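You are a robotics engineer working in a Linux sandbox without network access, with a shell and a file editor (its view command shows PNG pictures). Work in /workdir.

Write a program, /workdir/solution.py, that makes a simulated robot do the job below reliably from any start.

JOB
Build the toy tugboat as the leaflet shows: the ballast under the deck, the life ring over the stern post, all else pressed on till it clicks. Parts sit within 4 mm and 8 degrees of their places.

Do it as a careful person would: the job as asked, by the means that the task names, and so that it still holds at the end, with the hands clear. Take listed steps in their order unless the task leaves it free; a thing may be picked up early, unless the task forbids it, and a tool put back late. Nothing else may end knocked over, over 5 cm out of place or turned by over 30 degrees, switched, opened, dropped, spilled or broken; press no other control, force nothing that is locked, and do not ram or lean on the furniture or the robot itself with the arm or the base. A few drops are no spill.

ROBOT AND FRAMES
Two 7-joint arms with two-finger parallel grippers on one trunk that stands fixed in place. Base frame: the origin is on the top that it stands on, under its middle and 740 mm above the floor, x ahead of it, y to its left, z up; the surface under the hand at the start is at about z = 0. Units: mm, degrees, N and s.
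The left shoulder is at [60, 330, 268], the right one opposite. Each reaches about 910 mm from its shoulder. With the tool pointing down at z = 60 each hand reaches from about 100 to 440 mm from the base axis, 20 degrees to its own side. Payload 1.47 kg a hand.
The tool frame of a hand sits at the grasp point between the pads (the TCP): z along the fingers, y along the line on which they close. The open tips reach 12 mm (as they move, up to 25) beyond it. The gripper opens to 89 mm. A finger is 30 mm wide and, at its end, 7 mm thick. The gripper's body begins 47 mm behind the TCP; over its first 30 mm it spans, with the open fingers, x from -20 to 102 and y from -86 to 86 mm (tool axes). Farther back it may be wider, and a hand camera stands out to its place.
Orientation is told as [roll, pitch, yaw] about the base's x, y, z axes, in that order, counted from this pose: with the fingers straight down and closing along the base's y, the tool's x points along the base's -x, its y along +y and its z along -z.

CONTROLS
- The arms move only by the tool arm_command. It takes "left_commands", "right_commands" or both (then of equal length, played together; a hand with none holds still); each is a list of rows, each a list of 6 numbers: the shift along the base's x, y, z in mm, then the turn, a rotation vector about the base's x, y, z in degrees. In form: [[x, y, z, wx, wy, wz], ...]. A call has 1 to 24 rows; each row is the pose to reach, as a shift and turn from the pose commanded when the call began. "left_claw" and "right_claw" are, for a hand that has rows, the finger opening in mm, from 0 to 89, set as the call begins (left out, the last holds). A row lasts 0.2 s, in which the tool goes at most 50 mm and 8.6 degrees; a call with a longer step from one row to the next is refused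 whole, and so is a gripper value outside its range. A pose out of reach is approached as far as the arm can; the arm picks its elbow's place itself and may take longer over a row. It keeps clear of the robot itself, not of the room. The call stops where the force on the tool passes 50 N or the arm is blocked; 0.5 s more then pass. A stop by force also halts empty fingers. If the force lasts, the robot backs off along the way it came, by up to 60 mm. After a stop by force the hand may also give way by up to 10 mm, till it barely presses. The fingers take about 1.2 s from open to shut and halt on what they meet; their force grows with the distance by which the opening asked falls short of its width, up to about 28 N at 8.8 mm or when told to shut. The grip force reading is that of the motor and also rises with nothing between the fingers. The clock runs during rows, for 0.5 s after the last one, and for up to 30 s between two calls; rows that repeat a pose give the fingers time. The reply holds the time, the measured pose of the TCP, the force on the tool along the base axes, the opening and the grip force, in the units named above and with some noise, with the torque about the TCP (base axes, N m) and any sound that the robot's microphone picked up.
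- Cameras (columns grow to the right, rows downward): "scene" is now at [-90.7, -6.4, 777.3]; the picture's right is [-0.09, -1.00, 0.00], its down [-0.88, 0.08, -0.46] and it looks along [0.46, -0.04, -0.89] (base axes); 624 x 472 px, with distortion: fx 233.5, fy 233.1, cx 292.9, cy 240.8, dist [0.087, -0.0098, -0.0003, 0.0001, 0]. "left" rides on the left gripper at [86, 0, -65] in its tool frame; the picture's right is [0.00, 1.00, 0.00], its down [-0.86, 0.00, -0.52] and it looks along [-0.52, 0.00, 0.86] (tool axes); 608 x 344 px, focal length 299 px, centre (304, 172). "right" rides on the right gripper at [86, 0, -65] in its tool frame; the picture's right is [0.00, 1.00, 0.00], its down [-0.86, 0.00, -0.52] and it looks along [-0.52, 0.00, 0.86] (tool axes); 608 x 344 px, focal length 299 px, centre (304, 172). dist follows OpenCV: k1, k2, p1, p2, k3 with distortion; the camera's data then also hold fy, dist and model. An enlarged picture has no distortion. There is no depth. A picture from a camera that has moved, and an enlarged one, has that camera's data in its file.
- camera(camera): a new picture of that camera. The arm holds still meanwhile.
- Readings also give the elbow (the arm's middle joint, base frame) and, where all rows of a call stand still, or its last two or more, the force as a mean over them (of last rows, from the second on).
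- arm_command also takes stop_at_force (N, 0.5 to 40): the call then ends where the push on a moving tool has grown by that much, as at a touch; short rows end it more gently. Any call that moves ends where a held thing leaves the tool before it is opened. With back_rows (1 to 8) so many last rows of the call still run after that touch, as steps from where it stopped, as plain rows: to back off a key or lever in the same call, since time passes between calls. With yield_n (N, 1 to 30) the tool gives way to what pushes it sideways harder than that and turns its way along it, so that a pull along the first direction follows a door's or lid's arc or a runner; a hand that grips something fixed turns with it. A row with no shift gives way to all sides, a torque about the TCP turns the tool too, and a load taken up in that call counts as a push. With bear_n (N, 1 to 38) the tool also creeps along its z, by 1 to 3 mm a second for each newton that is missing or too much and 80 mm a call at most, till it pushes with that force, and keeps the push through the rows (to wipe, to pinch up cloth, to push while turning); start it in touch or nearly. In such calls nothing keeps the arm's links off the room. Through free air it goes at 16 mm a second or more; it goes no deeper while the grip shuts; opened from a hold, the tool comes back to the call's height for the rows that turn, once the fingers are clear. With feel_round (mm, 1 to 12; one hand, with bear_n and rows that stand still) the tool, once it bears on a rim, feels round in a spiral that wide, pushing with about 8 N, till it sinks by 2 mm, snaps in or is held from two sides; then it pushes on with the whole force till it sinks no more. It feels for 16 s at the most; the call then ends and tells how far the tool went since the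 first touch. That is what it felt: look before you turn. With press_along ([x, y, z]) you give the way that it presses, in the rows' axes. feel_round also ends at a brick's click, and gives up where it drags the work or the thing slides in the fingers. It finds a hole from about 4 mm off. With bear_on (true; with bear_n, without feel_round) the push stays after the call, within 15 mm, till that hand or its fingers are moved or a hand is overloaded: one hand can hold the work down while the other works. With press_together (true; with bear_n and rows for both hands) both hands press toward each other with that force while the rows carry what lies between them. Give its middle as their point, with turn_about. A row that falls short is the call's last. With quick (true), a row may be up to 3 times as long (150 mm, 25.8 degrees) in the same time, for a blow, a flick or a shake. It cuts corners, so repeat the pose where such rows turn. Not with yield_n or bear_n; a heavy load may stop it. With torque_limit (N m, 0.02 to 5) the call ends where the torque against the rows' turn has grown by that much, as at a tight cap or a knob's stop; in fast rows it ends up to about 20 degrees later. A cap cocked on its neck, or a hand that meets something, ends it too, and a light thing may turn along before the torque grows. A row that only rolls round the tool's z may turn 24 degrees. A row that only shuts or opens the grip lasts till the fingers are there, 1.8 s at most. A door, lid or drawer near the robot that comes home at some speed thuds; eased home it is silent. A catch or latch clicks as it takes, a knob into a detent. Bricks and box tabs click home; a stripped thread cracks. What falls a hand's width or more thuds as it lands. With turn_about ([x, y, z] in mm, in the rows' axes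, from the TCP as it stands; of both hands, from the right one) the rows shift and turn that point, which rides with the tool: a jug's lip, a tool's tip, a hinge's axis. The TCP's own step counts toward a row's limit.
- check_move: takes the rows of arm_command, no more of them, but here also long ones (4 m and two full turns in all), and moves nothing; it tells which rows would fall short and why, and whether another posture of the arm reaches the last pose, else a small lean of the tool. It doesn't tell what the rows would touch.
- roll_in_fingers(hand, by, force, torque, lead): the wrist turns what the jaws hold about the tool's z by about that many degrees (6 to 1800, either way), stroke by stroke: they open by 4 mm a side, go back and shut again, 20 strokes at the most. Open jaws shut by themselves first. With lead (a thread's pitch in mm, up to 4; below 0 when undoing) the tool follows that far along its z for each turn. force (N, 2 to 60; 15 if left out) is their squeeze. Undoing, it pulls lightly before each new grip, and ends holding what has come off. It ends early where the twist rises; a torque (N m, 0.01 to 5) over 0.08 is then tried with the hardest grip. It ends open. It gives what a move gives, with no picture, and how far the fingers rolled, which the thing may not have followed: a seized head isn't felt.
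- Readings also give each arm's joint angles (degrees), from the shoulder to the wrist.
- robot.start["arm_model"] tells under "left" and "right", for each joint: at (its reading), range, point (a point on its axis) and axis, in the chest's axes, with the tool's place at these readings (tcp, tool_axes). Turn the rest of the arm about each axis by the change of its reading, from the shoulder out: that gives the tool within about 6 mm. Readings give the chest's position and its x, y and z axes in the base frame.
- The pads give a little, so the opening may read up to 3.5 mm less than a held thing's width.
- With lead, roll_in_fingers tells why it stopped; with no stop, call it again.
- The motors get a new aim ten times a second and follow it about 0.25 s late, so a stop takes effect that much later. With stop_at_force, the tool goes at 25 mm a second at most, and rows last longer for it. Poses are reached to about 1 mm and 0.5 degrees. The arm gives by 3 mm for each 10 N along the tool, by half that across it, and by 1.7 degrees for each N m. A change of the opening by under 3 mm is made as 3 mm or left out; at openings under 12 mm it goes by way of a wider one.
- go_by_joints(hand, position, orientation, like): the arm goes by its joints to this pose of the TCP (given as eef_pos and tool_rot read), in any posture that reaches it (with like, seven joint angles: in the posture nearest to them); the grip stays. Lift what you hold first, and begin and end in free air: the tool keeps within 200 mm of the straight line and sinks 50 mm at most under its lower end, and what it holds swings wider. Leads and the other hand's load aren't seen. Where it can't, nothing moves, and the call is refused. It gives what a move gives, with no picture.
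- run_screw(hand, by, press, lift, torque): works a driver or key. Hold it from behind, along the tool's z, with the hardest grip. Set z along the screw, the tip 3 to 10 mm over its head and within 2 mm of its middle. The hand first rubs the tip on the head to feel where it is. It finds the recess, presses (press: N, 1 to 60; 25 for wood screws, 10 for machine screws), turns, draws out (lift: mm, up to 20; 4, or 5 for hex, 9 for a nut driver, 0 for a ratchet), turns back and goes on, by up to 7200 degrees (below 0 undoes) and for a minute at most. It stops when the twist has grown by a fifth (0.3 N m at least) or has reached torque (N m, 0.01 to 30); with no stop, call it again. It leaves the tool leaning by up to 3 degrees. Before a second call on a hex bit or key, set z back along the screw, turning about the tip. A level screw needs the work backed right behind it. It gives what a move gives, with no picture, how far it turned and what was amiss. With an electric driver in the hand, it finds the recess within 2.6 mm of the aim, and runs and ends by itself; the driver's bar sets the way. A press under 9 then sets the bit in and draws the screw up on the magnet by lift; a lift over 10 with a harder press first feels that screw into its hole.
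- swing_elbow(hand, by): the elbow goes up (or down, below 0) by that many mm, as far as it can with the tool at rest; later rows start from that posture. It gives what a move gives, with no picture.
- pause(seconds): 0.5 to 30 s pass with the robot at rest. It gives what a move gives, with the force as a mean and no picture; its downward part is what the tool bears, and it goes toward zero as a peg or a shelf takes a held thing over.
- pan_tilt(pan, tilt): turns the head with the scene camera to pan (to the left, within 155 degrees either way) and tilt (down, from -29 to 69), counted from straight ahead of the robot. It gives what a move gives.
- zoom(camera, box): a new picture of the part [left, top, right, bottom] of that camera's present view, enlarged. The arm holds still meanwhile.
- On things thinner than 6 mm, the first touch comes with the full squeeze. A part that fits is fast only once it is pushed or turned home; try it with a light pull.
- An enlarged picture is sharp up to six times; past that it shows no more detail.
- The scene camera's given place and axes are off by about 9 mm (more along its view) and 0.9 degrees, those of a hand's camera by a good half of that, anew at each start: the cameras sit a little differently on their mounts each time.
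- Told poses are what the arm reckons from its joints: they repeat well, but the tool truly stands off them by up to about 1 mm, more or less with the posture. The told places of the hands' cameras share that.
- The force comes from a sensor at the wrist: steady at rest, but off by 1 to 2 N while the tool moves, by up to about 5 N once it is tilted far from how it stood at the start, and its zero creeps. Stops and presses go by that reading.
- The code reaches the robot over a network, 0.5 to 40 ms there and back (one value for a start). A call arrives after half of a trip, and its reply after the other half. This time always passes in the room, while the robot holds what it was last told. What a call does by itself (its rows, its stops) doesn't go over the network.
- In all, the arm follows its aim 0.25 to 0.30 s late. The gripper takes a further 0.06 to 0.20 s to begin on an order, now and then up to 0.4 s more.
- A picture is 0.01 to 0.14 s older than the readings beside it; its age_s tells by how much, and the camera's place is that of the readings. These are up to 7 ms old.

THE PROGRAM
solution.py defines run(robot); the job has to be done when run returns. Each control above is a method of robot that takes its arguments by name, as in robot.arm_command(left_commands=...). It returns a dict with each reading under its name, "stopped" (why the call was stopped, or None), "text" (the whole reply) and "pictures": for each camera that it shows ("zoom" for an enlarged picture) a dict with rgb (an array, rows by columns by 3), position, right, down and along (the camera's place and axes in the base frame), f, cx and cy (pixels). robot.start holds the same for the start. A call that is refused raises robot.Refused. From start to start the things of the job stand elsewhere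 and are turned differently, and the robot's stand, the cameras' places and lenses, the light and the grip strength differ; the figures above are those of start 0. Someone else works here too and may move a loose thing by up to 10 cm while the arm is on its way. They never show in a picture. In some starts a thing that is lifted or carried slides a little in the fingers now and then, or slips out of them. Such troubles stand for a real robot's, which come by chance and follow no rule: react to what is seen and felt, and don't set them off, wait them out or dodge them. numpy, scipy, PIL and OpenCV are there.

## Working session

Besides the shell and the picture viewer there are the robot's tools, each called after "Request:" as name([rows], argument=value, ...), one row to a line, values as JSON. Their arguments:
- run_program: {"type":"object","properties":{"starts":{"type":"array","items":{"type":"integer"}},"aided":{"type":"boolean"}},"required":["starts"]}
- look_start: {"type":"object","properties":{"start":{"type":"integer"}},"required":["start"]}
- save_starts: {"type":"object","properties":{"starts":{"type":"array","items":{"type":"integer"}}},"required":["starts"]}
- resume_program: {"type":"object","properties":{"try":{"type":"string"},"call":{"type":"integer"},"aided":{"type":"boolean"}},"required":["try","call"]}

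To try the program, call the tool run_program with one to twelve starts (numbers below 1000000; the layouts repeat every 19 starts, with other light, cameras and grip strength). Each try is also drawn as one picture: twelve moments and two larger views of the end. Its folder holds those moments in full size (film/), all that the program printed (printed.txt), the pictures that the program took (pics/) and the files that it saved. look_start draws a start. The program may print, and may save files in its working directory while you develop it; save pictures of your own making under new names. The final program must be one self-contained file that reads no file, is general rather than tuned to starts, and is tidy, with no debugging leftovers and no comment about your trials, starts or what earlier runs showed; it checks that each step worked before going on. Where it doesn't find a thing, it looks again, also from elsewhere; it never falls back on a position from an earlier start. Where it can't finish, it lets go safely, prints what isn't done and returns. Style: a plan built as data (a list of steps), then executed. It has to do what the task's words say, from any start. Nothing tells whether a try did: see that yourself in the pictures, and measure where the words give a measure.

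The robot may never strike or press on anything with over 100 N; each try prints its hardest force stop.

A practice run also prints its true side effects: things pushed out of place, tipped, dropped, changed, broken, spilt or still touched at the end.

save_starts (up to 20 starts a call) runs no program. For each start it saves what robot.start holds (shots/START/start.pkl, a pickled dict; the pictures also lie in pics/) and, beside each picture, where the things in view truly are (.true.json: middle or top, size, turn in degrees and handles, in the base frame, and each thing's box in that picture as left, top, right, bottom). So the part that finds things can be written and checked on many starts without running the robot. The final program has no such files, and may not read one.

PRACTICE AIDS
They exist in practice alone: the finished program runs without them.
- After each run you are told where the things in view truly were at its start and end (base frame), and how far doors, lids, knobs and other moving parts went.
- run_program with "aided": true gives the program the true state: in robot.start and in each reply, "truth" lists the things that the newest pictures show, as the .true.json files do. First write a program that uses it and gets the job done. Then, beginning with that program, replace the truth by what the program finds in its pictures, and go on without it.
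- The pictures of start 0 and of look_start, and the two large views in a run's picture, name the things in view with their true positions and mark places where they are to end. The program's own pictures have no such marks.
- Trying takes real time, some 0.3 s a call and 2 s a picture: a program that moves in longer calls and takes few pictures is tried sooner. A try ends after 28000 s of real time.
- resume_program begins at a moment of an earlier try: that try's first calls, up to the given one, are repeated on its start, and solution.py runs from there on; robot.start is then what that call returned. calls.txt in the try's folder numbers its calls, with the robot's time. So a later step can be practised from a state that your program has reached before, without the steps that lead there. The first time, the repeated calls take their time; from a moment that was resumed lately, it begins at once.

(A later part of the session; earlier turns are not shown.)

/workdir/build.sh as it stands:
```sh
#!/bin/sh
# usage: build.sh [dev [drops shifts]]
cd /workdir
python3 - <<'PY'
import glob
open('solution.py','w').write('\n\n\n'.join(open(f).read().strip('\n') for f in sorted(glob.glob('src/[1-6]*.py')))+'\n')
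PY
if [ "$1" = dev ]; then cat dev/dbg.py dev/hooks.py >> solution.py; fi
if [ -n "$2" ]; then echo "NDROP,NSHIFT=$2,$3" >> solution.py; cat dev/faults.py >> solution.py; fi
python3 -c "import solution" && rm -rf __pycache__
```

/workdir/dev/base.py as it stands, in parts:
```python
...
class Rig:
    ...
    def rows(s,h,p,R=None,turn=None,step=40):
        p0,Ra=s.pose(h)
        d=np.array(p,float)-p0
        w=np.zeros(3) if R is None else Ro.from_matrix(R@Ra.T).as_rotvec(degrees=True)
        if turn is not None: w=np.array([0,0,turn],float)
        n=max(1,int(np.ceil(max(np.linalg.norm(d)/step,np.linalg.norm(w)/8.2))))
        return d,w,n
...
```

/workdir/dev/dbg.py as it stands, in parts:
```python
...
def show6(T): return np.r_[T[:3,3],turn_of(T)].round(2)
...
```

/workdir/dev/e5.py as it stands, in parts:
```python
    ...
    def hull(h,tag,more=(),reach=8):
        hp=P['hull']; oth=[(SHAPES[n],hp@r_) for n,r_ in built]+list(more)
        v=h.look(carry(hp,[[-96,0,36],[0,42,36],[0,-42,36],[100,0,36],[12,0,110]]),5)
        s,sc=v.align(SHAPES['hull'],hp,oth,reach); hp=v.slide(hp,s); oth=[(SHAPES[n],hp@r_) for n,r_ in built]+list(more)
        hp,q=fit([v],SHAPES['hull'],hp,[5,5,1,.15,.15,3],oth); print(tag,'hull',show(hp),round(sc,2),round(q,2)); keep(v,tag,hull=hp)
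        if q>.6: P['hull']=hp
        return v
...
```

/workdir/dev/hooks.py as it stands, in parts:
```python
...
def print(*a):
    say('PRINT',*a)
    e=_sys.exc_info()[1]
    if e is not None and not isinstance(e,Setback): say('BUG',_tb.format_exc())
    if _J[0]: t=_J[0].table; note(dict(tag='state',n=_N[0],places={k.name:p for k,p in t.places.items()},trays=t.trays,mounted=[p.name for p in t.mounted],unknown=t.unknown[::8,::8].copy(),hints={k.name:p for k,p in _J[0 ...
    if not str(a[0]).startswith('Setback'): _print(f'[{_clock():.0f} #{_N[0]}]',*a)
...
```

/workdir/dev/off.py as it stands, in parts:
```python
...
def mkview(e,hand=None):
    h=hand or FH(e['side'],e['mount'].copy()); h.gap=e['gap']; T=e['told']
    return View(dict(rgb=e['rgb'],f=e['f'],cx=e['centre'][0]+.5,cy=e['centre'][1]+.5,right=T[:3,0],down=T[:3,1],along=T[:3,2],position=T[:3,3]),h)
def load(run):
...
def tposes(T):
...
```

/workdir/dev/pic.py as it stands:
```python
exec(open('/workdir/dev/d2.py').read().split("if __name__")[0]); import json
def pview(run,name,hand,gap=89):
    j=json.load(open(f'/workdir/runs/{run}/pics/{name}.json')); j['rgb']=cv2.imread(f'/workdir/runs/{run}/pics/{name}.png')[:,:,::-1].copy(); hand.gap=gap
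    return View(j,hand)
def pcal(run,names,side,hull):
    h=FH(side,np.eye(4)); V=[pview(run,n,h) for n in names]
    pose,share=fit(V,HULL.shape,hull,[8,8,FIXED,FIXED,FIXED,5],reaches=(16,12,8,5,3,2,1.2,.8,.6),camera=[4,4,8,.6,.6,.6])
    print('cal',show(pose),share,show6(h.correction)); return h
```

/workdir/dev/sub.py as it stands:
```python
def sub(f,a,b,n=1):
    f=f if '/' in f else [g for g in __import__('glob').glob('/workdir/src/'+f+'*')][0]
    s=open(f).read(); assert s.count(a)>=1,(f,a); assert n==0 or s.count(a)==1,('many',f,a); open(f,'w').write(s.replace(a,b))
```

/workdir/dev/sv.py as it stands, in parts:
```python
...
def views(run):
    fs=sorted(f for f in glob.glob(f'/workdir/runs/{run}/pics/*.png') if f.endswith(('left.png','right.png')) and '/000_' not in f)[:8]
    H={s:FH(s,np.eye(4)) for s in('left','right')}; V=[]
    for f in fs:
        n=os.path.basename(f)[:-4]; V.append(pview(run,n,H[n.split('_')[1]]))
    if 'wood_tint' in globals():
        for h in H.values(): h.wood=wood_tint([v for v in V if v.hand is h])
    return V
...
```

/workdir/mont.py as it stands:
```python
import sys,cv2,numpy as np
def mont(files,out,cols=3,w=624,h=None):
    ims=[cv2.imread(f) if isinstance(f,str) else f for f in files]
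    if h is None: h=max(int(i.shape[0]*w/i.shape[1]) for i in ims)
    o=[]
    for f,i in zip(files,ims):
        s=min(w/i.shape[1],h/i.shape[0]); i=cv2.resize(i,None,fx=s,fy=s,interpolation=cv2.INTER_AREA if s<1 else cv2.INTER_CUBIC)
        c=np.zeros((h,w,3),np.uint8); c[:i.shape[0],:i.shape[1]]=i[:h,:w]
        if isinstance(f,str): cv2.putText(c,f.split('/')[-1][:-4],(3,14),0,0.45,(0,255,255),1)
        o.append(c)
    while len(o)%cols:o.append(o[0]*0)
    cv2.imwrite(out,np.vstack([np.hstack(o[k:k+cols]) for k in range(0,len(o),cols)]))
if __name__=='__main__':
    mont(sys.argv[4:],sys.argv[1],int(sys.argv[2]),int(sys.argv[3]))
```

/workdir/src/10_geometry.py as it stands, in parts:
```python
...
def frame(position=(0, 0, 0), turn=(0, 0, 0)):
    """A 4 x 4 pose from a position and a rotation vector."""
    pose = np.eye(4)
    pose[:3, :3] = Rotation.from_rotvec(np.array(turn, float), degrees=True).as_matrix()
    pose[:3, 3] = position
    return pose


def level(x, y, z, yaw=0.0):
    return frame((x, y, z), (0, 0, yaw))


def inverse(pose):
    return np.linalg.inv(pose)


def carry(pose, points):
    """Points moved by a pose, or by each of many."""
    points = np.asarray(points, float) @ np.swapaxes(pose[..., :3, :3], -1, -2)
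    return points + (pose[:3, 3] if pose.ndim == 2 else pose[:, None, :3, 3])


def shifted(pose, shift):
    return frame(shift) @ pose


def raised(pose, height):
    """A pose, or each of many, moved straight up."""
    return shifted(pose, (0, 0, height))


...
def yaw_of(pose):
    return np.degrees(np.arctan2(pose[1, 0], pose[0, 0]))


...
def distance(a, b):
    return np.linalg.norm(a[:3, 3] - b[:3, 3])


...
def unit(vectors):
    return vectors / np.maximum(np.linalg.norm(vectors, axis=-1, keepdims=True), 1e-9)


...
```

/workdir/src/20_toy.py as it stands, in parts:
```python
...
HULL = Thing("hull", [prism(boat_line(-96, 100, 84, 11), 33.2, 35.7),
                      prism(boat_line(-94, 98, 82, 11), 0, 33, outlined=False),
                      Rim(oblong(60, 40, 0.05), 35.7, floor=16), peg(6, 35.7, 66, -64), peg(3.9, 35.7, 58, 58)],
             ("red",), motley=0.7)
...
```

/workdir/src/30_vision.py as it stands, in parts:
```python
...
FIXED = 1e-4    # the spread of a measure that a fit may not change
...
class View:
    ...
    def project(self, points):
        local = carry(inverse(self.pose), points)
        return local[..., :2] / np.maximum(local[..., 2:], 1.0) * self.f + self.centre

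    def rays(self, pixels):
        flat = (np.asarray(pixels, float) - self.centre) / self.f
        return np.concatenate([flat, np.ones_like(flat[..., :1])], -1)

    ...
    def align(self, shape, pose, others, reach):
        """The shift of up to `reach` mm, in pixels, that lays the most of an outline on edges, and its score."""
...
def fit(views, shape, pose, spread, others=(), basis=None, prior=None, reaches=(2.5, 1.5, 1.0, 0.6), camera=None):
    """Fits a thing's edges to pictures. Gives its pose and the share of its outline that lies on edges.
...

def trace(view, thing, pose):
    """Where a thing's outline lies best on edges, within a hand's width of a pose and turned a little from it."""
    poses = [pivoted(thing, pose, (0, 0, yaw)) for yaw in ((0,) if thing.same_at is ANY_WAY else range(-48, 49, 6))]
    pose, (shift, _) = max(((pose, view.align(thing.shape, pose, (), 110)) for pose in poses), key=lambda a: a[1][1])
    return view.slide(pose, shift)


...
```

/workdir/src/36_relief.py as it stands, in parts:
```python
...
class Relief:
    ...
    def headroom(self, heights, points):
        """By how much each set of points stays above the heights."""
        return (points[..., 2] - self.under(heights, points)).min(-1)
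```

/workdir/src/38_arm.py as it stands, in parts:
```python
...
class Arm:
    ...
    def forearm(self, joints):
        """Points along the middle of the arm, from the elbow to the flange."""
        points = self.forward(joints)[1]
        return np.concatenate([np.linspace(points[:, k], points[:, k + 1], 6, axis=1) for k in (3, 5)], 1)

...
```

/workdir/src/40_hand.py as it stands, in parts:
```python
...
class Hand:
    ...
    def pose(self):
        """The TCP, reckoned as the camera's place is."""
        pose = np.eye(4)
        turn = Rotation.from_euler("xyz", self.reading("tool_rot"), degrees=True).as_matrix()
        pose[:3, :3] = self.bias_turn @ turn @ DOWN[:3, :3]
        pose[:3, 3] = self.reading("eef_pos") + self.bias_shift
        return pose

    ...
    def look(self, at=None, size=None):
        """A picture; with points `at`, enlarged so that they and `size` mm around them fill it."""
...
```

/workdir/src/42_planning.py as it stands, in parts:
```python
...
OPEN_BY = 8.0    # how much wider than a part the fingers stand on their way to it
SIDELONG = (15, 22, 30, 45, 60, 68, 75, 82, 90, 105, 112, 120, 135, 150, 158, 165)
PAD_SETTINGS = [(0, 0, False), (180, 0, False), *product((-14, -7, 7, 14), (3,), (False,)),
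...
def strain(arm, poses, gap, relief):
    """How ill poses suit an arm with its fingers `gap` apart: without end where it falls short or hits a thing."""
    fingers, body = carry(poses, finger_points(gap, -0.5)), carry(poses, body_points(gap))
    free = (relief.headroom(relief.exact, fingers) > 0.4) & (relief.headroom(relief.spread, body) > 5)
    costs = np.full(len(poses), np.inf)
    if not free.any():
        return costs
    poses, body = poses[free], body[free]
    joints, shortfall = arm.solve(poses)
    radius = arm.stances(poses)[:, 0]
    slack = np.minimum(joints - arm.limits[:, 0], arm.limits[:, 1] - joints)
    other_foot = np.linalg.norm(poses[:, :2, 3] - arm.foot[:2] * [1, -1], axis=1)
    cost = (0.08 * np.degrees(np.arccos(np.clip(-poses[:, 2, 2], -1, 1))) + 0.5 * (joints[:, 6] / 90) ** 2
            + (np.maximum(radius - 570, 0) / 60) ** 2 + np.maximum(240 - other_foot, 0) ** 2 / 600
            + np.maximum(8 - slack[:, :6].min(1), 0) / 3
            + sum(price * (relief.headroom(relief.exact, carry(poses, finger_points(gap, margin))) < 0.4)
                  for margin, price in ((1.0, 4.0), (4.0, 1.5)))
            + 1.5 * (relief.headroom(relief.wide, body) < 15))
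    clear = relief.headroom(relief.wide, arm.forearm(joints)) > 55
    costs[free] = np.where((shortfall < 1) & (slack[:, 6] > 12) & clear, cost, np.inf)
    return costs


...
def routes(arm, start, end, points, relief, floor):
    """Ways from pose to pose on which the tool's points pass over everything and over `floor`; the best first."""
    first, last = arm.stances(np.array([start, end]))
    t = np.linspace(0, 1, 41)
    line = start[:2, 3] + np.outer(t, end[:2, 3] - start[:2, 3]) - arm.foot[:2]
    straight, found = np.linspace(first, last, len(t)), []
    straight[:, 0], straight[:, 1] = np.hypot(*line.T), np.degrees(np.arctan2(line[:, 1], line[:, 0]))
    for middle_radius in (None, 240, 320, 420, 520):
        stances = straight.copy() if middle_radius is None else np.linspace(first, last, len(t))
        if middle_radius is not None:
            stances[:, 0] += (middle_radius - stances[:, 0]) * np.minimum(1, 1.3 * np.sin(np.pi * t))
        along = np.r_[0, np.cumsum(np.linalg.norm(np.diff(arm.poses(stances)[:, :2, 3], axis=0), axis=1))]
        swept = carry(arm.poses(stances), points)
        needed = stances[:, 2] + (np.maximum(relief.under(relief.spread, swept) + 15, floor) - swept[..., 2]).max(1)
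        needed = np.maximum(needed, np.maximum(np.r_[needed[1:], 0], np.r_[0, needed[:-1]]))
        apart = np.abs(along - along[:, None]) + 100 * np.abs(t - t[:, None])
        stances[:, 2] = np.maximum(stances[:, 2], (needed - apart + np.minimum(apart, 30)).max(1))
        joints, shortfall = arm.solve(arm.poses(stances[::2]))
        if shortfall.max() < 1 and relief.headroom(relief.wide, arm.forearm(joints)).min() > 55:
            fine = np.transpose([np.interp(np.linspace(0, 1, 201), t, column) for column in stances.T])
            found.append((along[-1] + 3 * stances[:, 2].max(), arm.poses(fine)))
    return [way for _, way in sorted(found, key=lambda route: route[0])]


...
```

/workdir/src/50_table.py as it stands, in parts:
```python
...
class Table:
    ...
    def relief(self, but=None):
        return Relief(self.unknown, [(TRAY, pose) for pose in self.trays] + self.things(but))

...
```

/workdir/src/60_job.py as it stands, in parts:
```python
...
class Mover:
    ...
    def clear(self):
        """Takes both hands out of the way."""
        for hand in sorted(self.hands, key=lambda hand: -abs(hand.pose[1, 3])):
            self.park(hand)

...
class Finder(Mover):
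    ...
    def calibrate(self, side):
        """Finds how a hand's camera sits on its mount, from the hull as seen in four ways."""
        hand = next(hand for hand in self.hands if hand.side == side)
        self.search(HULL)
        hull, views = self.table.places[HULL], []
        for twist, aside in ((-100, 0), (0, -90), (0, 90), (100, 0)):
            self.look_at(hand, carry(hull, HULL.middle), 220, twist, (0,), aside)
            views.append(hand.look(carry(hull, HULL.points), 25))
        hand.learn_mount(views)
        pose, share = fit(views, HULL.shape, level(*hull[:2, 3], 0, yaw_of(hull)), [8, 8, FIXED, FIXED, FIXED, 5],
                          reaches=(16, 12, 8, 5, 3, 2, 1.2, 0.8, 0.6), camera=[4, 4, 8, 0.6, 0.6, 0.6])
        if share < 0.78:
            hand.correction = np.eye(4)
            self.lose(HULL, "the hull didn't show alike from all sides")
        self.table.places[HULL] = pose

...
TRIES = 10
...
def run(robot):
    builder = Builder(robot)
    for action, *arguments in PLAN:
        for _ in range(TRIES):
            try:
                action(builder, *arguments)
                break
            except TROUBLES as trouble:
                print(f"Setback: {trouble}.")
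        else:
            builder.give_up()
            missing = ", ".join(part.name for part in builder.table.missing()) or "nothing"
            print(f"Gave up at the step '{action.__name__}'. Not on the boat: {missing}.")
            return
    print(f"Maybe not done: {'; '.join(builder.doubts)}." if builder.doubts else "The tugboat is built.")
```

View /tmp/m.png

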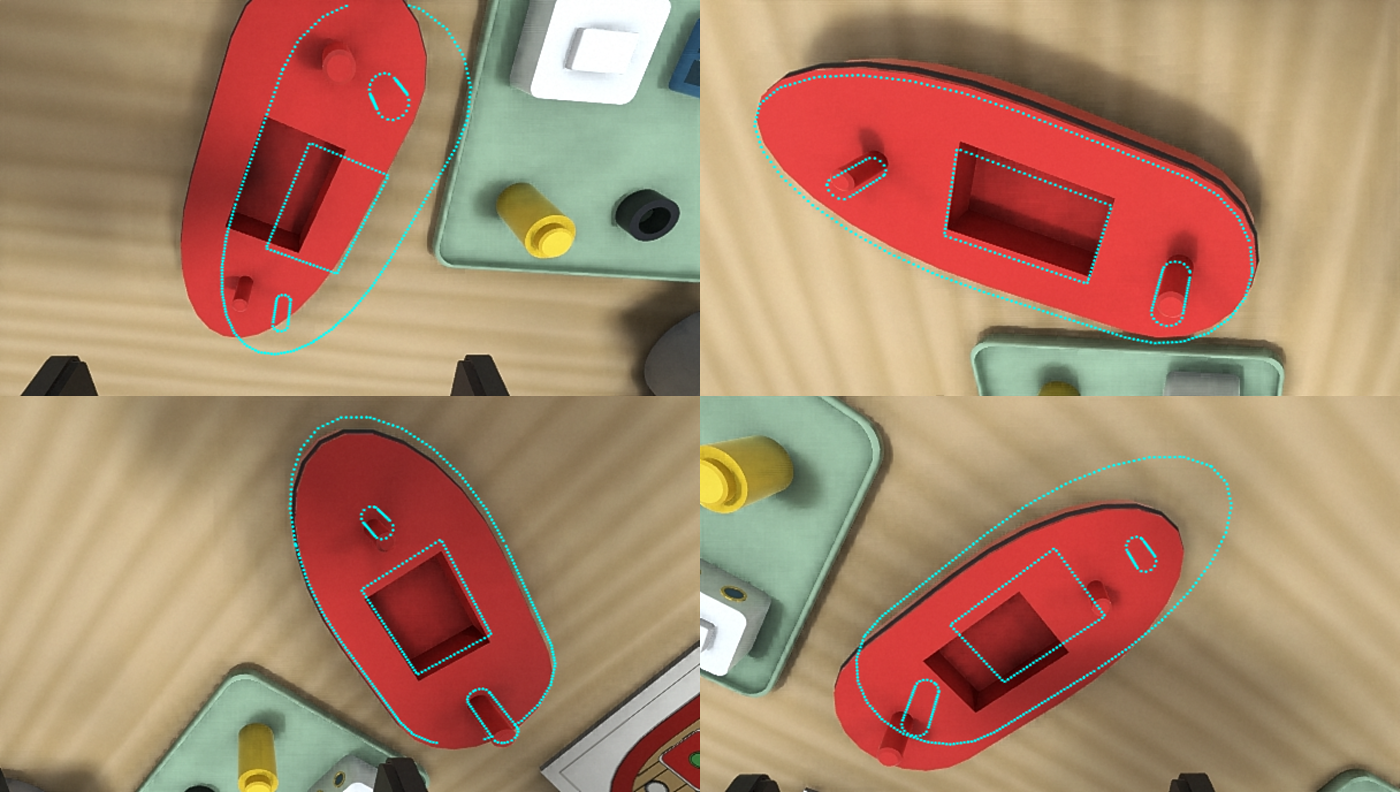

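```bash
cd /workdir && cat > /tmp/e.py <<'E'
exec(open('dev/sub.py').read())
sub('30','''def trace(view, thing, pose):''','''def fit_mount(views, pose):
    """Corrects a hand's camera from pictures of the hull on several sides. Gives the hull's pose and the share
    that fits. To begin with, camera and hull are shifted till the lines of sight to its top meet."""
    hand, top = views[0].hand, raised(pose, HULL.height)[:3, 3]
    hand.correction, rows, gaps = np.eye(4), [0.1 * np.eye(3, 5, 2)], [np.zeros(3)]
    for view in views:
        ray = unit(view.pose[:3, :3] @ view.rays(view.project(top) + view.align(HULL.shape, pose, (), 55)[0]))
        across = np.eye(3) - np.outer(ray, ray)
        rows.append(across @ np.c_[np.eye(3, 2), -view.pose[:3, :3]])
        gaps.append(across @ (view.pose[:3, 3] - top))
    shifts = np.linalg.lstsq(np.vstack(rows), np.concatenate(gaps), rcond=None)[0]
    hand.correction = frame(shifts[2:])
    return fit(views, HULL.shape, shifted(pose, (*shifts[:2], 0)), [8, 8, FIXED, FIXED, FIXED, 5],
               reaches=(12, 8, 5, 3, 2, 1.2, 0.8, 0.6), camera=[4, 4, 8, 0.6, 0.6, 0.6])


def trace(view, thing, pose):''')
sub('60','''        pose, share = fit(views, HULL.shape, level(*hull[:2, 3], 0, yaw_of(hull)), [8, 8, FIXED, FIXED, FIXED, 5],
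                          reaches=(16, 12, 8, 5, 3, 2, 1.2, 0.8, 0.6), camera=[4, 4, 8, 0.6, 0.6, 0.6])
''','''        pose, share = fit_mount(views, level(*hull[:2, 3], 0, yaw_of(hull)))
''')
sub('60','views.append(hand.look(carry(hull, HULL.points), 25))','views.append(hand.look(carry(hull, HULL.points), 35))')
E
python3 /tmp/e.py; cat src/20_toy.py; cat > dev/f3.py <<'E'
exec(open('/workdir/dev/pic.py').read()); import os
from multiprocessing import Pool
def one(run):
    try: L=[e for e in load(run) if e['tag']=='cal'][:8]
    except Exception: return run+' nolog'
    rng=np.random.default_rng(abs(hash(run))%1000); s=int(run.split('start')[1]); out=[]
    T={}
    for f in glob.glob(f'/workdir/shots/{s if os.path.isdir(f"/workdir/shots/{s}") else s%19}/pics/*.true.json'):
        T.update({t['name']:t for t in json.load(open(f))['things']})
    P=tposes(T)
    if 'hull' not in P: return run+' nohull'
    for E in (L[:4],L[4:]):
        if len(E)<4: continue
        h=FH(E[0]['side'],np.eye(4)); V=[mkview(e,h) for e in E]
        p0,q0=fit_mount(V,P['hull']); c0=h.correction.copy(); res=[]
        for k in range(4):
            a=rng.uniform(0,6.3); extra=frame((16*np.cos(a),16*np.sin(a),rng.normal(0,10)),rng.normal(0,.6,3))
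            V=[mkview({**e,'told':e['told']@c0@inverse(extra)},h) for e in E]
            b=rng.uniform(0,6.3); g=level(*(p0[:2,3]+20*np.r_[np.cos(b),np.sin(b)]),0,yaw_of(p0)+rng.uniform(-4,4))
            p,q=fit_mount(V,g); res.append(f'{q:.2f}/{distance(p,p0):.1f}/{distance(h.correction,extra):.1f}')
        out.append(f'{q0:.2f} {show6(c0)[:3].round()} '+' '.join(res))
    return f'{run:15s} '+' | '.join(out)
runs=[os.path.basename(d) for a in sys.argv[1:] for d in sorted(glob.glob(f'/workdir/runs/{a}_start*'))]
with Pool(4) as p: print('\n'.join(p.map(one,runs)))
E
ls runs/*/log.pkl | cut -d/ -f2 | cut -c1-3 | uniq -c | tail -12; time python3 dev/f3.py 034
```

```text
# ---------------------------------------------------------------- the toy
# A thing's frame lies in the middle of its foot, x toward the bow. The hull's lies under its well.

ONE_WAY, TWO_WAYS, ANY_WAY = (0,), (0, 180), tuple(range(0, 360, 15))
UPRIGHT, ON_END, ON_SIDE, UPSIDE_DOWN = (0, 0, 0), (0, 90, 0), (90, 0, 0), (180, 0, 0)
TRAY_FLOOR = 4.2


@dataclass(frozen=True)
class Grip:
    """An upright strip of a part, from `low` to `high`, on which the pads may close at these yaws."""
    width: float
    low: float
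    high: float
    yaws: tuple = ANY_WAY
    x: float = 0.0


@dataclass(frozen=True, eq=False)
class Thing:
    name: str
    shape: list
    tones: tuple
    same_at: tuple = ONE_WAY     # the yaws at which it is the same
    rests: tuple = (UPRIGHT,)    # the turns in which it can lie
    grips: tuple = ()
    seat: tuple = (0, 0, 0)      # its place on the hull
    entry: float = 0.0           # how high above its seat it meets what guides it there
    clicks: bool = True
    steepest: float = 31.0       # how far the tool may lean as it puts it on its seat
    motley: float = 0.4          # the share of it that may show other colours than its tones

    @cached_property
    def points(self):
        return np.vstack([body.points for body in solids(self.shape)])

    @cached_property
    def height(self):
        return self.points[:, 2].max()

    @cached_property
    def middle(self):
        return np.array([0, 0, self.height / 2])

    @cached_property
    def lyings(self):
        """Its poses at rest over the origin, but for those that only repeat another."""
        poses = []
        for rest in self.rests:
            lying = frame(turn=rest) @ frame(-self.middle)
            lying = raised(lying, -carry(lying, self.points)[:, 2].min())
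            on_axis = rest in (UPRIGHT, UPSIDE_DOWN)
            span = 360 // len(self.same_at) if on_axis else 360
            poses += [level(0, 0, 0, yaw) @ lying for yaw in range(0, span, 15)]
        return poses


TRAY = Thing("tray", [prism(oblong(230, 170, 13), 0, 11, creases=(1,)),
                      Rim(oblong(223, 163, 10), 11, floor=TRAY_FLOOR)], ("mint",), TWO_WAYS)
HULL = Thing("hull", [prism(boat_line(-96, 100, 84, 11), 33.2, 35.7),
                      prism(boat_line(-94, 98, 82, 11), 0, 33, outlined=False),
                      Rim(oblong(60, 40, 0.05), 35.7, floor=16), peg(6, 35.7, 66, -64), peg(3.9, 35.7, 58, 58)],
             ("red",), motley=0.7)
BALLAST = Thing("ballast", [Solid([(oblong(56, 36, 0.5), 0), (oblong(58, 38, 1.5), 1), (oblong(58, 38, 1.5), 7.5),
                                   (oblong(56, 36, 0.5), 8.5)]), peg(7, 8.5, 18.5)],
                ("grey",), TWO_WAYS, (UPRIGHT, ON_END, ON_SIDE, UPSIDE_DOWN),
                (Grip(14, 9.4, 17.5), Grip(38, 1.2, 7.5, TWO_WAYS)), (0, 0, 16), 20, clicks=False, steepest=16)
DECK = Thing("deck", [prism(boat_line(-82, 80, 54, 9), 0, 8.3, creases=(1,)), Rim(circle(6.6, -64), 8.3),
                      Rim(circle(4.5, 58), 8.3), peg(5.9, 8.3, 20, -32), stud(29.6, 21.6, 8.3, 14, 12)],
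             ("wood", "pale"), ONE_WAY, (UPRIGHT,),
             (Grip(54, 1, 8.3, TWO_WAYS, -12), Grip(21.6, 9, 14, TWO_WAYS, 12)), (0, 0, 36.2), 30)
FUNNEL = Thing("funnel", [turned([(12, 0), (12, 42.2)], creases=(0,)), peg(8, 42.2, 49), Rim(circle(6.4), 0)],
               ("yellow",), ANY_WAY, (UPRIGHT, ON_END, UPSIDE_DOWN), (Grip(24, 4, 42),), (-32, 0, 45), 12)
CABIN = Thing("cabin", [prism(oblong(48, 42, 4.6), 0, 26, creases=(0, 1)), stud(23.8, 15.7, 26, 32),
                        Rim(oblong(31, 23, 1), 0)],
              ("white",), TWO_WAYS, (UPRIGHT, ON_END, ON_SIDE, UPSIDE_DOWN),
              (Grip(42, 6, 26, TWO_WAYS), Grip(48, 6, 26, (90, 270))), (12, 0, 45), 6)
SAILOR = Thing("sailor", [turned([(9, 0), (9, 16.8), (5, 22)]), turned([(5, 22), (7, 26), (7, 31)], outlined=False),
                          turned([(7.4, 31), (8.3, 33.3), (7.3, 36)], creases=(2,))],
               ("navy", "white"), ANY_WAY, (UPRIGHT, ON_END), (Grip(18, 4, 16.8),), (58, 0, 45), 13)
RING = Thing("life ring", [turned([(13.8, 0), (16, 2.2), (16, 7.4), (13.8, 9.6)])],
             ("orange",), ANY_WAY, (UPRIGHT,), (Grip(31, 0.9, 7.4),), (-64, 0, 45), 21, clicks=False)
FUNNEL_TOP = Thing("funnel top", [turned([(13, 0), (13, 14)], creases=(1,)), Rim(circle(8.4), 14)],
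                   ("black",), ANY_WAY, (UPRIGHT, ON_END), (Grip(25.4, 2, 14),), (-32, 0, 87), 7)
WHEELHOUSE = Thing("wheelhouse", [prism(oblong(36, 34, 3.8), 0, 24, creases=(0, 1)), stud(24, 15.9, 24, 30),
                                  Rim(oblong(25, 17, 1), 0)],
                   ("blue",), TWO_WAYS, (UPRIGHT, ON_END, ON_SIDE, UPSIDE_DOWN),
                   (Grip(34, 6, 24, TWO_WAYS), Grip(36, 6, 24, (90, 270))), (12, 0, 71), 6)
ROOF = Thing("roof", [prism(oblong(44, 40, 6), 0, 9.5, creases=(1,)), peg(3.9, 9.5, 18)],
             ("red",), TWO_WAYS, (UPRIGHT, ON_END, ON_SIDE),
             (Grip(40, 1.5, 9.5, TWO_WAYS), Grip(44, 1.5, 9.5, (90, 270))), (12, 0, 95), 6)
LAMP = Thing("lamp", [turned([(8, 0), (8, 15.5), (6.6, 20)], creases=(0, 2)), Rim(circle(4.5), 0)],
             ("green",), ANY_WAY, (UPRIGHT, ON_END, UPSIDE_DOWN), (Grip(16, 3, 15.5),), (12, 0, 105), 8)
EYES_AT, EYES_APART = (7.2, 29.0), 44    # the sailor's eyes: their radius and height, and the degrees between them
PARTS = (BALLAST, DECK, FUNNEL, CABIN, SAILOR, RING, FUNNEL_TOP, WHEELHOUSE, ROOF, LAMP)
      4 011
     12 012
      2 013
      4 014
     12 018
      9 019
     10 020
      9 021
      9 023
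      9 026
     12 033
      8 034
034_start1906   0.93 [-1. -6.  3.] 0.92/0.0/0.1 0.93/0.0/0.0 0.93/0.0/0.1 0.93/0.0/0.2 | 0.91 [-0.  3.  6.] 0.91/0.0/0.1 0.91/0.0/0.0 0.91/0.0/0.0 0.91/0.0/0.1
034_start203    0.97 [-2. -0. -0.] 0.96/0.0/0.0 0.96/0.0/0.0 0.96/0.0/0.0 0.97/0.0/0.1 | 0.96 [3. 4. 7.] 0.96/0.0/0.0 0.96/0.0/0.1 0.96/0.0/0.0 0.96/0.0/0.0
034_start222    0.97 [3. 3. 3.] 0.96/0.0/0.0 0.96/0.0/0.0 0.97/0.0/0.1 0.97/0.0/0.0 | 0.97 [ 1. -1. -7.] 0.96/0.0/0.1 0.96/0.0/0.0 0.96/0.0/0.0 0.96/0.0/0.0
034_start228    0.96 [ 5.  4. -8.] 0.55/2.7/5.6 0.96/0.0/0.0 0.95/0.0/0.0 0.95/0.0/0.0 | 0.97 [ 2. -3. -6.] 0.97/0.0/0.0 0.97/0.0/0.1 0.97/0.0/0.0 0.97/0.0/0.0
034_start233    0.94 [12. -2. -3.] 0.96/0.0/0.1 0.95/0.0/0.1 0.95/0.0/0.1 0.95/0.0/0.1 | 0.85 [11. -1. -4.] 0.85/0.0/0.1 0.85/0.0/0.0 0.85/0.0/0.1 0.85/0.0/0.1
034_start252    0.95 [ -2.   6. -11.] 0.95/0.0/0.0 0.95/0.0/0.0 0.95/0.0/0.0 0.95/0.0/0.1 | 0.97 [ 0.  3. -2.] 0.97/0.0/0.1 0.97/0.0/0.0 0.97/0.0/0.0 0.97/0.0/0.0
034_start254    0.97 [-3.  0. -0.] 0.97/0.0/0.0 0.97/0.0/0.0 0.98/0.0/0.0 0.97/0.0/0.0 | 0.96 [2. 2. 4.] 0.96/0.0/0.0 0.95/0.0/0.0 0.96/0.0/0.0 0.96/0.0/0.0
034_start255    0.93 [ 1. -2. -5.] 0.94/0.0/0.1 0.92/0.0/0.0 0.93/0.0/0.0 0.93/0.0/0.0 | 0.97 [-0.  3.  7.] 0.97/0.0/0.0 0.97/0.0/0.0 0.97/0.0/0.0 0.97/0.0/0.0
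real	2m58.099s
user	5m42.340s
sys	0m1.215s
```

```bash
cd /workdir && for s in 252 254 255; do grep -n "cabin" runs/034_start$s/trace.txt | cut -c1-200 | head -14; echo; done; ls runs/034_start{252,254,255}/*locate_cabin.jpg; python3 mont.py /tmp/m.png 3 600 runs/034_start{252,254,255}/*locate_cabin.jpg
```

```text
18:[  55.8 #40]   notice hull[302. 139.  -0. 116.   0.] roof[ 157. -105.    4.   45.    0.] funnel top[150.   3.   4.   0.   0.] funnel[201.  54.   4.   0.   0.] wheelhouse[206. -57.   4.  45.   0.] l
33:[ 104.6 #71]   notice roof[ 159. -108.    4.   45.    0.] funnel top[153.   2.   4.   0.   0.] wheelhouse[210. -58.   4.  45.   0.] funnel[204.  53.   4.   0.   0.] lamp[102. -48.   4.   0.   0.] b
100:[ 231.9 #169] == cabin left [391. -59.  38. -76.  -0.   0.] w 42 top 167.0
102:[ 237.4 #173]   locate cabin [262.11   0.73   4.2  131.87   0.  ] 0.34 ([206.0, 10.0, 20.0], -136.0, 0)
103:[ 237.4 #173]   not held cabin [239.95 -20.66 162.23] [0.33, 0.3] gap 49.6
104:[ 237.4 #173] PRINT Setback: the cabin isn't where it was.
106:[ 244.9 #178]   notice cabin[204.  12.   4.  45.   0.]
110:[ 268.9 #190]   examine cabin lead [204.  12.  20.] -> [206.1   9.5  20.2] [43.6  0. ] 0.97 3 ([206.0, 10.0, 20.0], -136.0, 0)
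111:[ 268.9 #192] == cabin left [352. -65.  38. -71.  -0.  -0.] w 42 top 147.0
113:[ 297.5 #196]   locate cabin [205.88   9.25   4.2   43.94   0.  ] 1.0 ([206.0, 10.0, 20.0], -136.0, 0)
114:[ 308.5 #202]   held cabin [205.61   9.07  44.15] [0.96, 0.82] gap 41.9
116:[ 312.2 #205]   insert cabin [298. -37.  79. -28.   0.  -0.] [ 18. -30.  20. 157.  12.  52. -38.]
117:[ 312.2 #206]   slip cabin [ 1.58 -0.05 -1.44 -0.   -0.55 -0.  ] 0.98
119:[ 316.9 #210]   slip cabin [ 0.   -0.    0.03 -0.    0.    0.  ] 0.96

15:[  45.5 #37]   notice hull[ 269.  -93.    0. -173.    0.] funnel top[ 253. -343.    4.    0.    0.] roof[ 328. -418.    4.   90.    0.] life ring[246. 214.   4.   0.   0.] funnel[ 252. -273.    4. 
29:[  91.3 #67]   notice funnel top[ 248. -340.    4.    0.    0.] roof[ 331. -414.    4.   90.    0.] funnel[ 247. -269.    4.    0.    0.] life ring[248. 209.   4.   0.   0.] cabin[ 329. -263.    4.
99:[ 229.6 #169] == cabin right [278.  14.  38. -14.  -0.   0.] w 42 top 146.0
101:[ 233.7 #173]   locate cabin [ 330.47 -267.21    4.2    90.67    0.  ] 0.99 ([331.0, -268.0, 20.0], -89.0, 0)
102:[ 233.7 #173]   not held cabin [ 331.17 -257.34   44.25] [0.37, 0.21] gap 49.6
103:[ 233.7 #173] PRINT Setback: the cabin needs another grasp.
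104:[ 233.7 #175] == cabin right [278.  13.  38.  78.  -0.  -0.] w 42 top 130.0
106:[ 241.8 #180]   locate cabin [ 329.83 -266.82    4.2    90.55    0.  ] 0.98 ([331.0, -268.0, 20.0], -89.0, 0)
107:[ 252.9 #186]   held cabin [ 329.45 -266.46  -89.62] [0.9, 0.78] gap 42.0
110:[ 258.5 #190]   insert cabin [306.  50.  79. -44.  -0.  -0.] [ 25. -29.  26. 156.  15.  52.  32.]
111:[ 258.5 #191]   slip cabin [ 1.17  0.02 -0.88  0.    0.17  0.  ] 0.98
113:[ 263.0 #195]   slip cabin [-0.   -0.   -0.14 -0.   -0.   -0.  ] 0.95
115:[ 263.0 #195]   offset cabin [-0.1  0.5 15.4]
117:[ 268.2 #198]   slip cabin [ 0.  0.  0. -0. -0.  0.] 0.94

18:[  53.2 #40]   notice hull[ 255. -107.   -0.   -0.    0.] life ring[265. 205.   4.   0.   0.] roof[ 346. -416.    4.   90.    0.] lamp[ 263. -410.    4.    0.    0.] cabin[ 344. -267.    4.    0.  
32:[ 102.7 #70]   notice life ring[262. 209.   4.   0.   0.] roof[ 340. -415.    4.   90.    0.] cabin[ 337. -264.    4.    0.    0.] lamp[ 258. -417.    4.    0.    0.] funnel top[ 255. -343.    4.  
98:[ 245.7 #166] == cabin right [283.  13.  38. 167.   7.   0.] w 42 top 145.0
100:[ 251.8 #170]   locate cabin [ 337.4  -270.23    4.2    91.11    0.  ] 0.92 ([340.0, -269.0, 20.0], -89.0, 0)
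101:[ 251.8 #170]   not held cabin [ 333.39 -268.41   91.1 ] [0.44, 0.56] gap 49.5
102:[ 251.8 #170] PRINT Setback: the cabin needs another grasp.
103:[ 251.8 #172] == cabin right [284.  12.  38.  79.  -0.   0.] w 42 top 132.0
105:[ 260.1 #177]   locate cabin [ 338.41 -269.26    4.2   -88.97    0.  ] 0.93 ([340.0, -269.0, 20.0], -89.0, 0)
106:[ 271.5 #183]   held cabin [ 338.34 -268.79  -88.83] [0.86, 0.71] gap 42.0
108:[ 275.7 #186]   insert cabin [301.  47.  79. -47.   0.   0.] [ 19. -30.  28. 156.  17.  52.  33.]
109:[ 275.7 #187]   slip cabin [ 1.55 -0.07 -1.11 -0.   -0.52  0.  ] 0.94
111:[ 280.3 #191]   slip cabin [ 0.    0.   -0.04  0.    0.    0.  ] 0.85
113:[ 280.3 #191]   offset cabin [-0.1  0.  15.8]
115:[ 286.2 #194]   slip cabin [-0.   -0.    0.01 -0.   -0.    0.  ] 0.94

runs/034_start252/173_locate_cabin.jpg
runs/034_start252/196_locate_cabin.jpg
runs/034_start254/173_locate_cabin.jpg
runs/034_start254/180_locate_cabin.jpg
runs/034_start255/170_locate_cabin.jpg
runs/034_start255/177_locate_cabin.jpg
```

View /tmp/m.png

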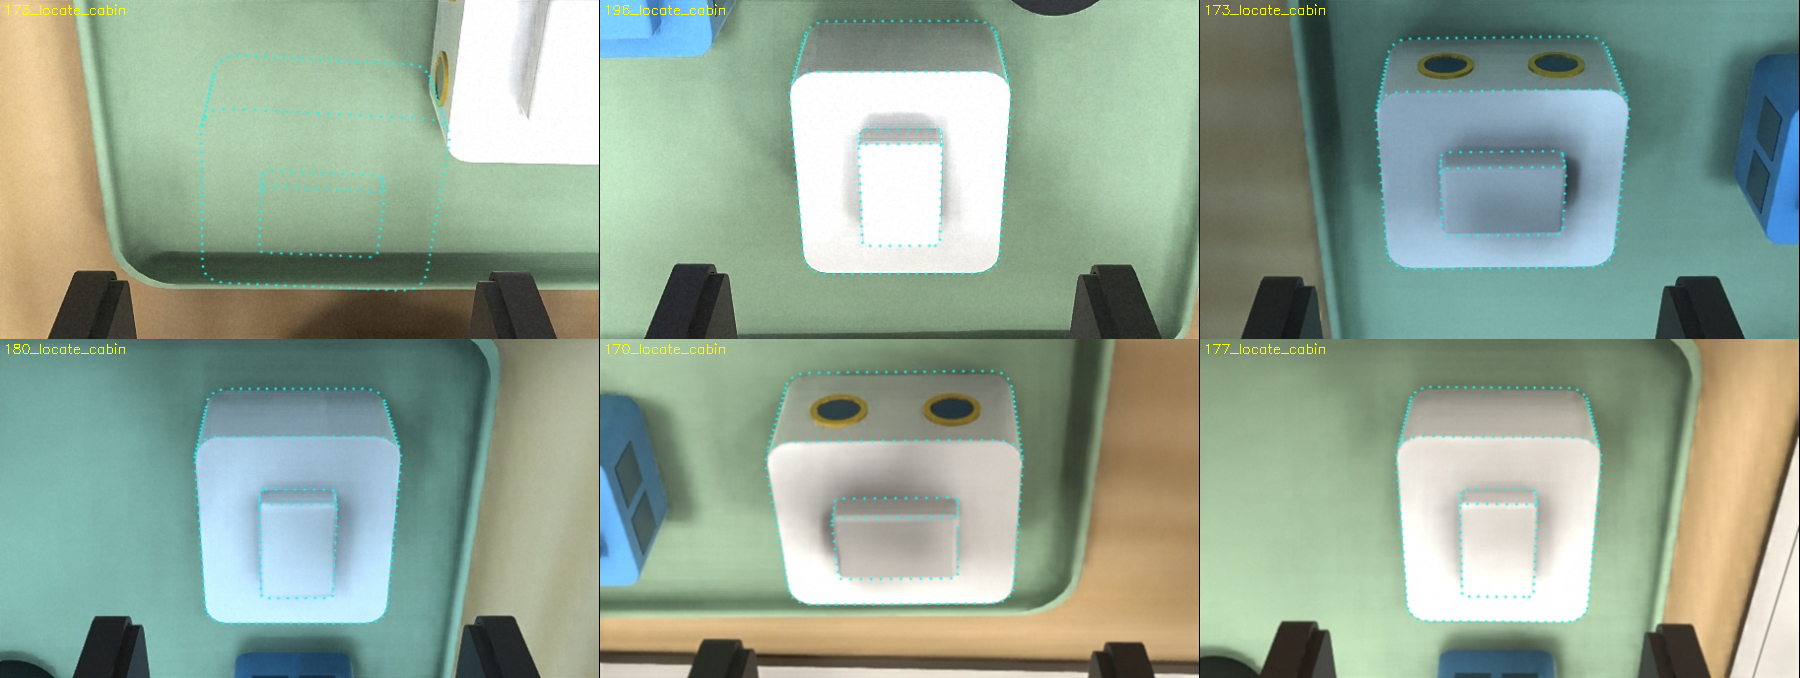

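```bash
cd /workdir && cat > /tmp/e.py <<'E'
exec(open('dev/sub.py').read())
sub('42','''        if shortfall.max() < 1 and relief.headroom(relief.wide, arm.forearm(joints)).min() > 55:
''','''        room = relief.headroom(relief.wide, arm.forearm(joints))
        if shortfall.max() < shortfall[0] + 1 and room.min() > min(FOREARM_ROOM, room[0]) - 3:
''')
sub('42','''    clear = relief.headroom(relief.wide, arm.forearm(joints)) > 55
''','''    clear = relief.headroom(relief.wide, arm.forearm(joints)) > FOREARM_ROOM
''')
sub('42','''SIDELONG = (''','''FOREARM_ROOM = 57.0    # how far the middle of the forearm stays above things
SIDELONG = (''')
sub('60','''        for _ in range(TRIES):
            try:
                action(builder, *arguments)''','''        for attempt in range(TRIES):
            try:
                if attempt % 3 == 2 and not builder.load:
                    builder.clear()
                action(builder, *arguments)''')
E
python3 /tmp/e.py; cat dev/faults.py; python3 dev/s5.py plain 19 35; ./build.sh dev; python3 dev/lint.py
```

```text
# ---- injected faults (development only)
_FT={}
def _seed(r,s,robot):
    rng=np.random.default_rng(int(robot.start['pictures']['scene']['rgb'].sum()))
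    order=rng.permutation(len(PARTS))
    _FT.update(rng=rng,drops={PARTS[k] for k in order[:NDROP]},shifts={PARTS[k] for k in order[NDROP:NDROP+NSHIFT]},now=None)
    say('FAULTS drop',[p.name for p in _FT['drops']],'shift',[p.name for p in _FT['shifts']])
_wrap(Builder,'__init__',_seed)
def _deliver(j,mount):
    part,rng=j.load.part,_FT['rng']
    if part in _FT['drops']: _FT['drops'].discard(part); _FT['now']=rng.uniform(0.05,1.0)
    if part in _FT['shifts']:
        _FT['shifts'].discard(part); a,r=rng.uniform(0,6.28),rng.uniform(25,100)
        j.table.places[HULL]=shifted(j.table.places[HULL],(r*np.cos(a),r*np.sin(a),0))@level(0,0,0,rng.uniform(-10,10)); say('INJECT shift',round(r))
_wrap(Builder,'deliver',before=_deliver)
_follow=Hand.follow
def _f(h,path,claw=None):
    if _FT.get('now') is None: return _follow(h,path,claw)
    k=max(2,int(_FT['now']*len(path))); _FT['now']=None
    _follow(h,path[:k],claw); say('INJECT drop',_J[0].load.part.name,show(_J[0].load.pose).round())
    h.grip(h.gap+12); h.call('pause',seconds=0.6); h.grip(0); return False
Hand.follow=_f
19  | ball l14/14 | deck r-0/0 | funn r21/21 | cabi r-0/0 | sail r-0/0 | life r-0/0 | funn r21/21 | whee r-0/0 | roof r-0/0 | lamp r14/14 15
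35  | ball l7/7 | deck l-0/0 | funn r-0/0 | cabi r-0/0 | sail l15/15 | life l21/21 | funn l-0/0 | whee l-0/0 | roof l-0/0 | lamp r14/14 14
unused local _located hand
unused local _tracked j
unused local _tracked view
unused local _tracked q
unused local _tracked hand
unused local _seat hand
unused local _cal j
unused local _cal M
unused local _fetched q
shadow outline keep
unused const LOG
undefined set()
```

```bash
cd /workdir && sed -i 's/^FOREARM_ROOM = 57.0/FOREARM_ROOM = 55.0/' src/42_planning.py && ./build.sh && python3 dev/lint.py && ./build.sh dev
```

```text
unused def run
undefined set()
```

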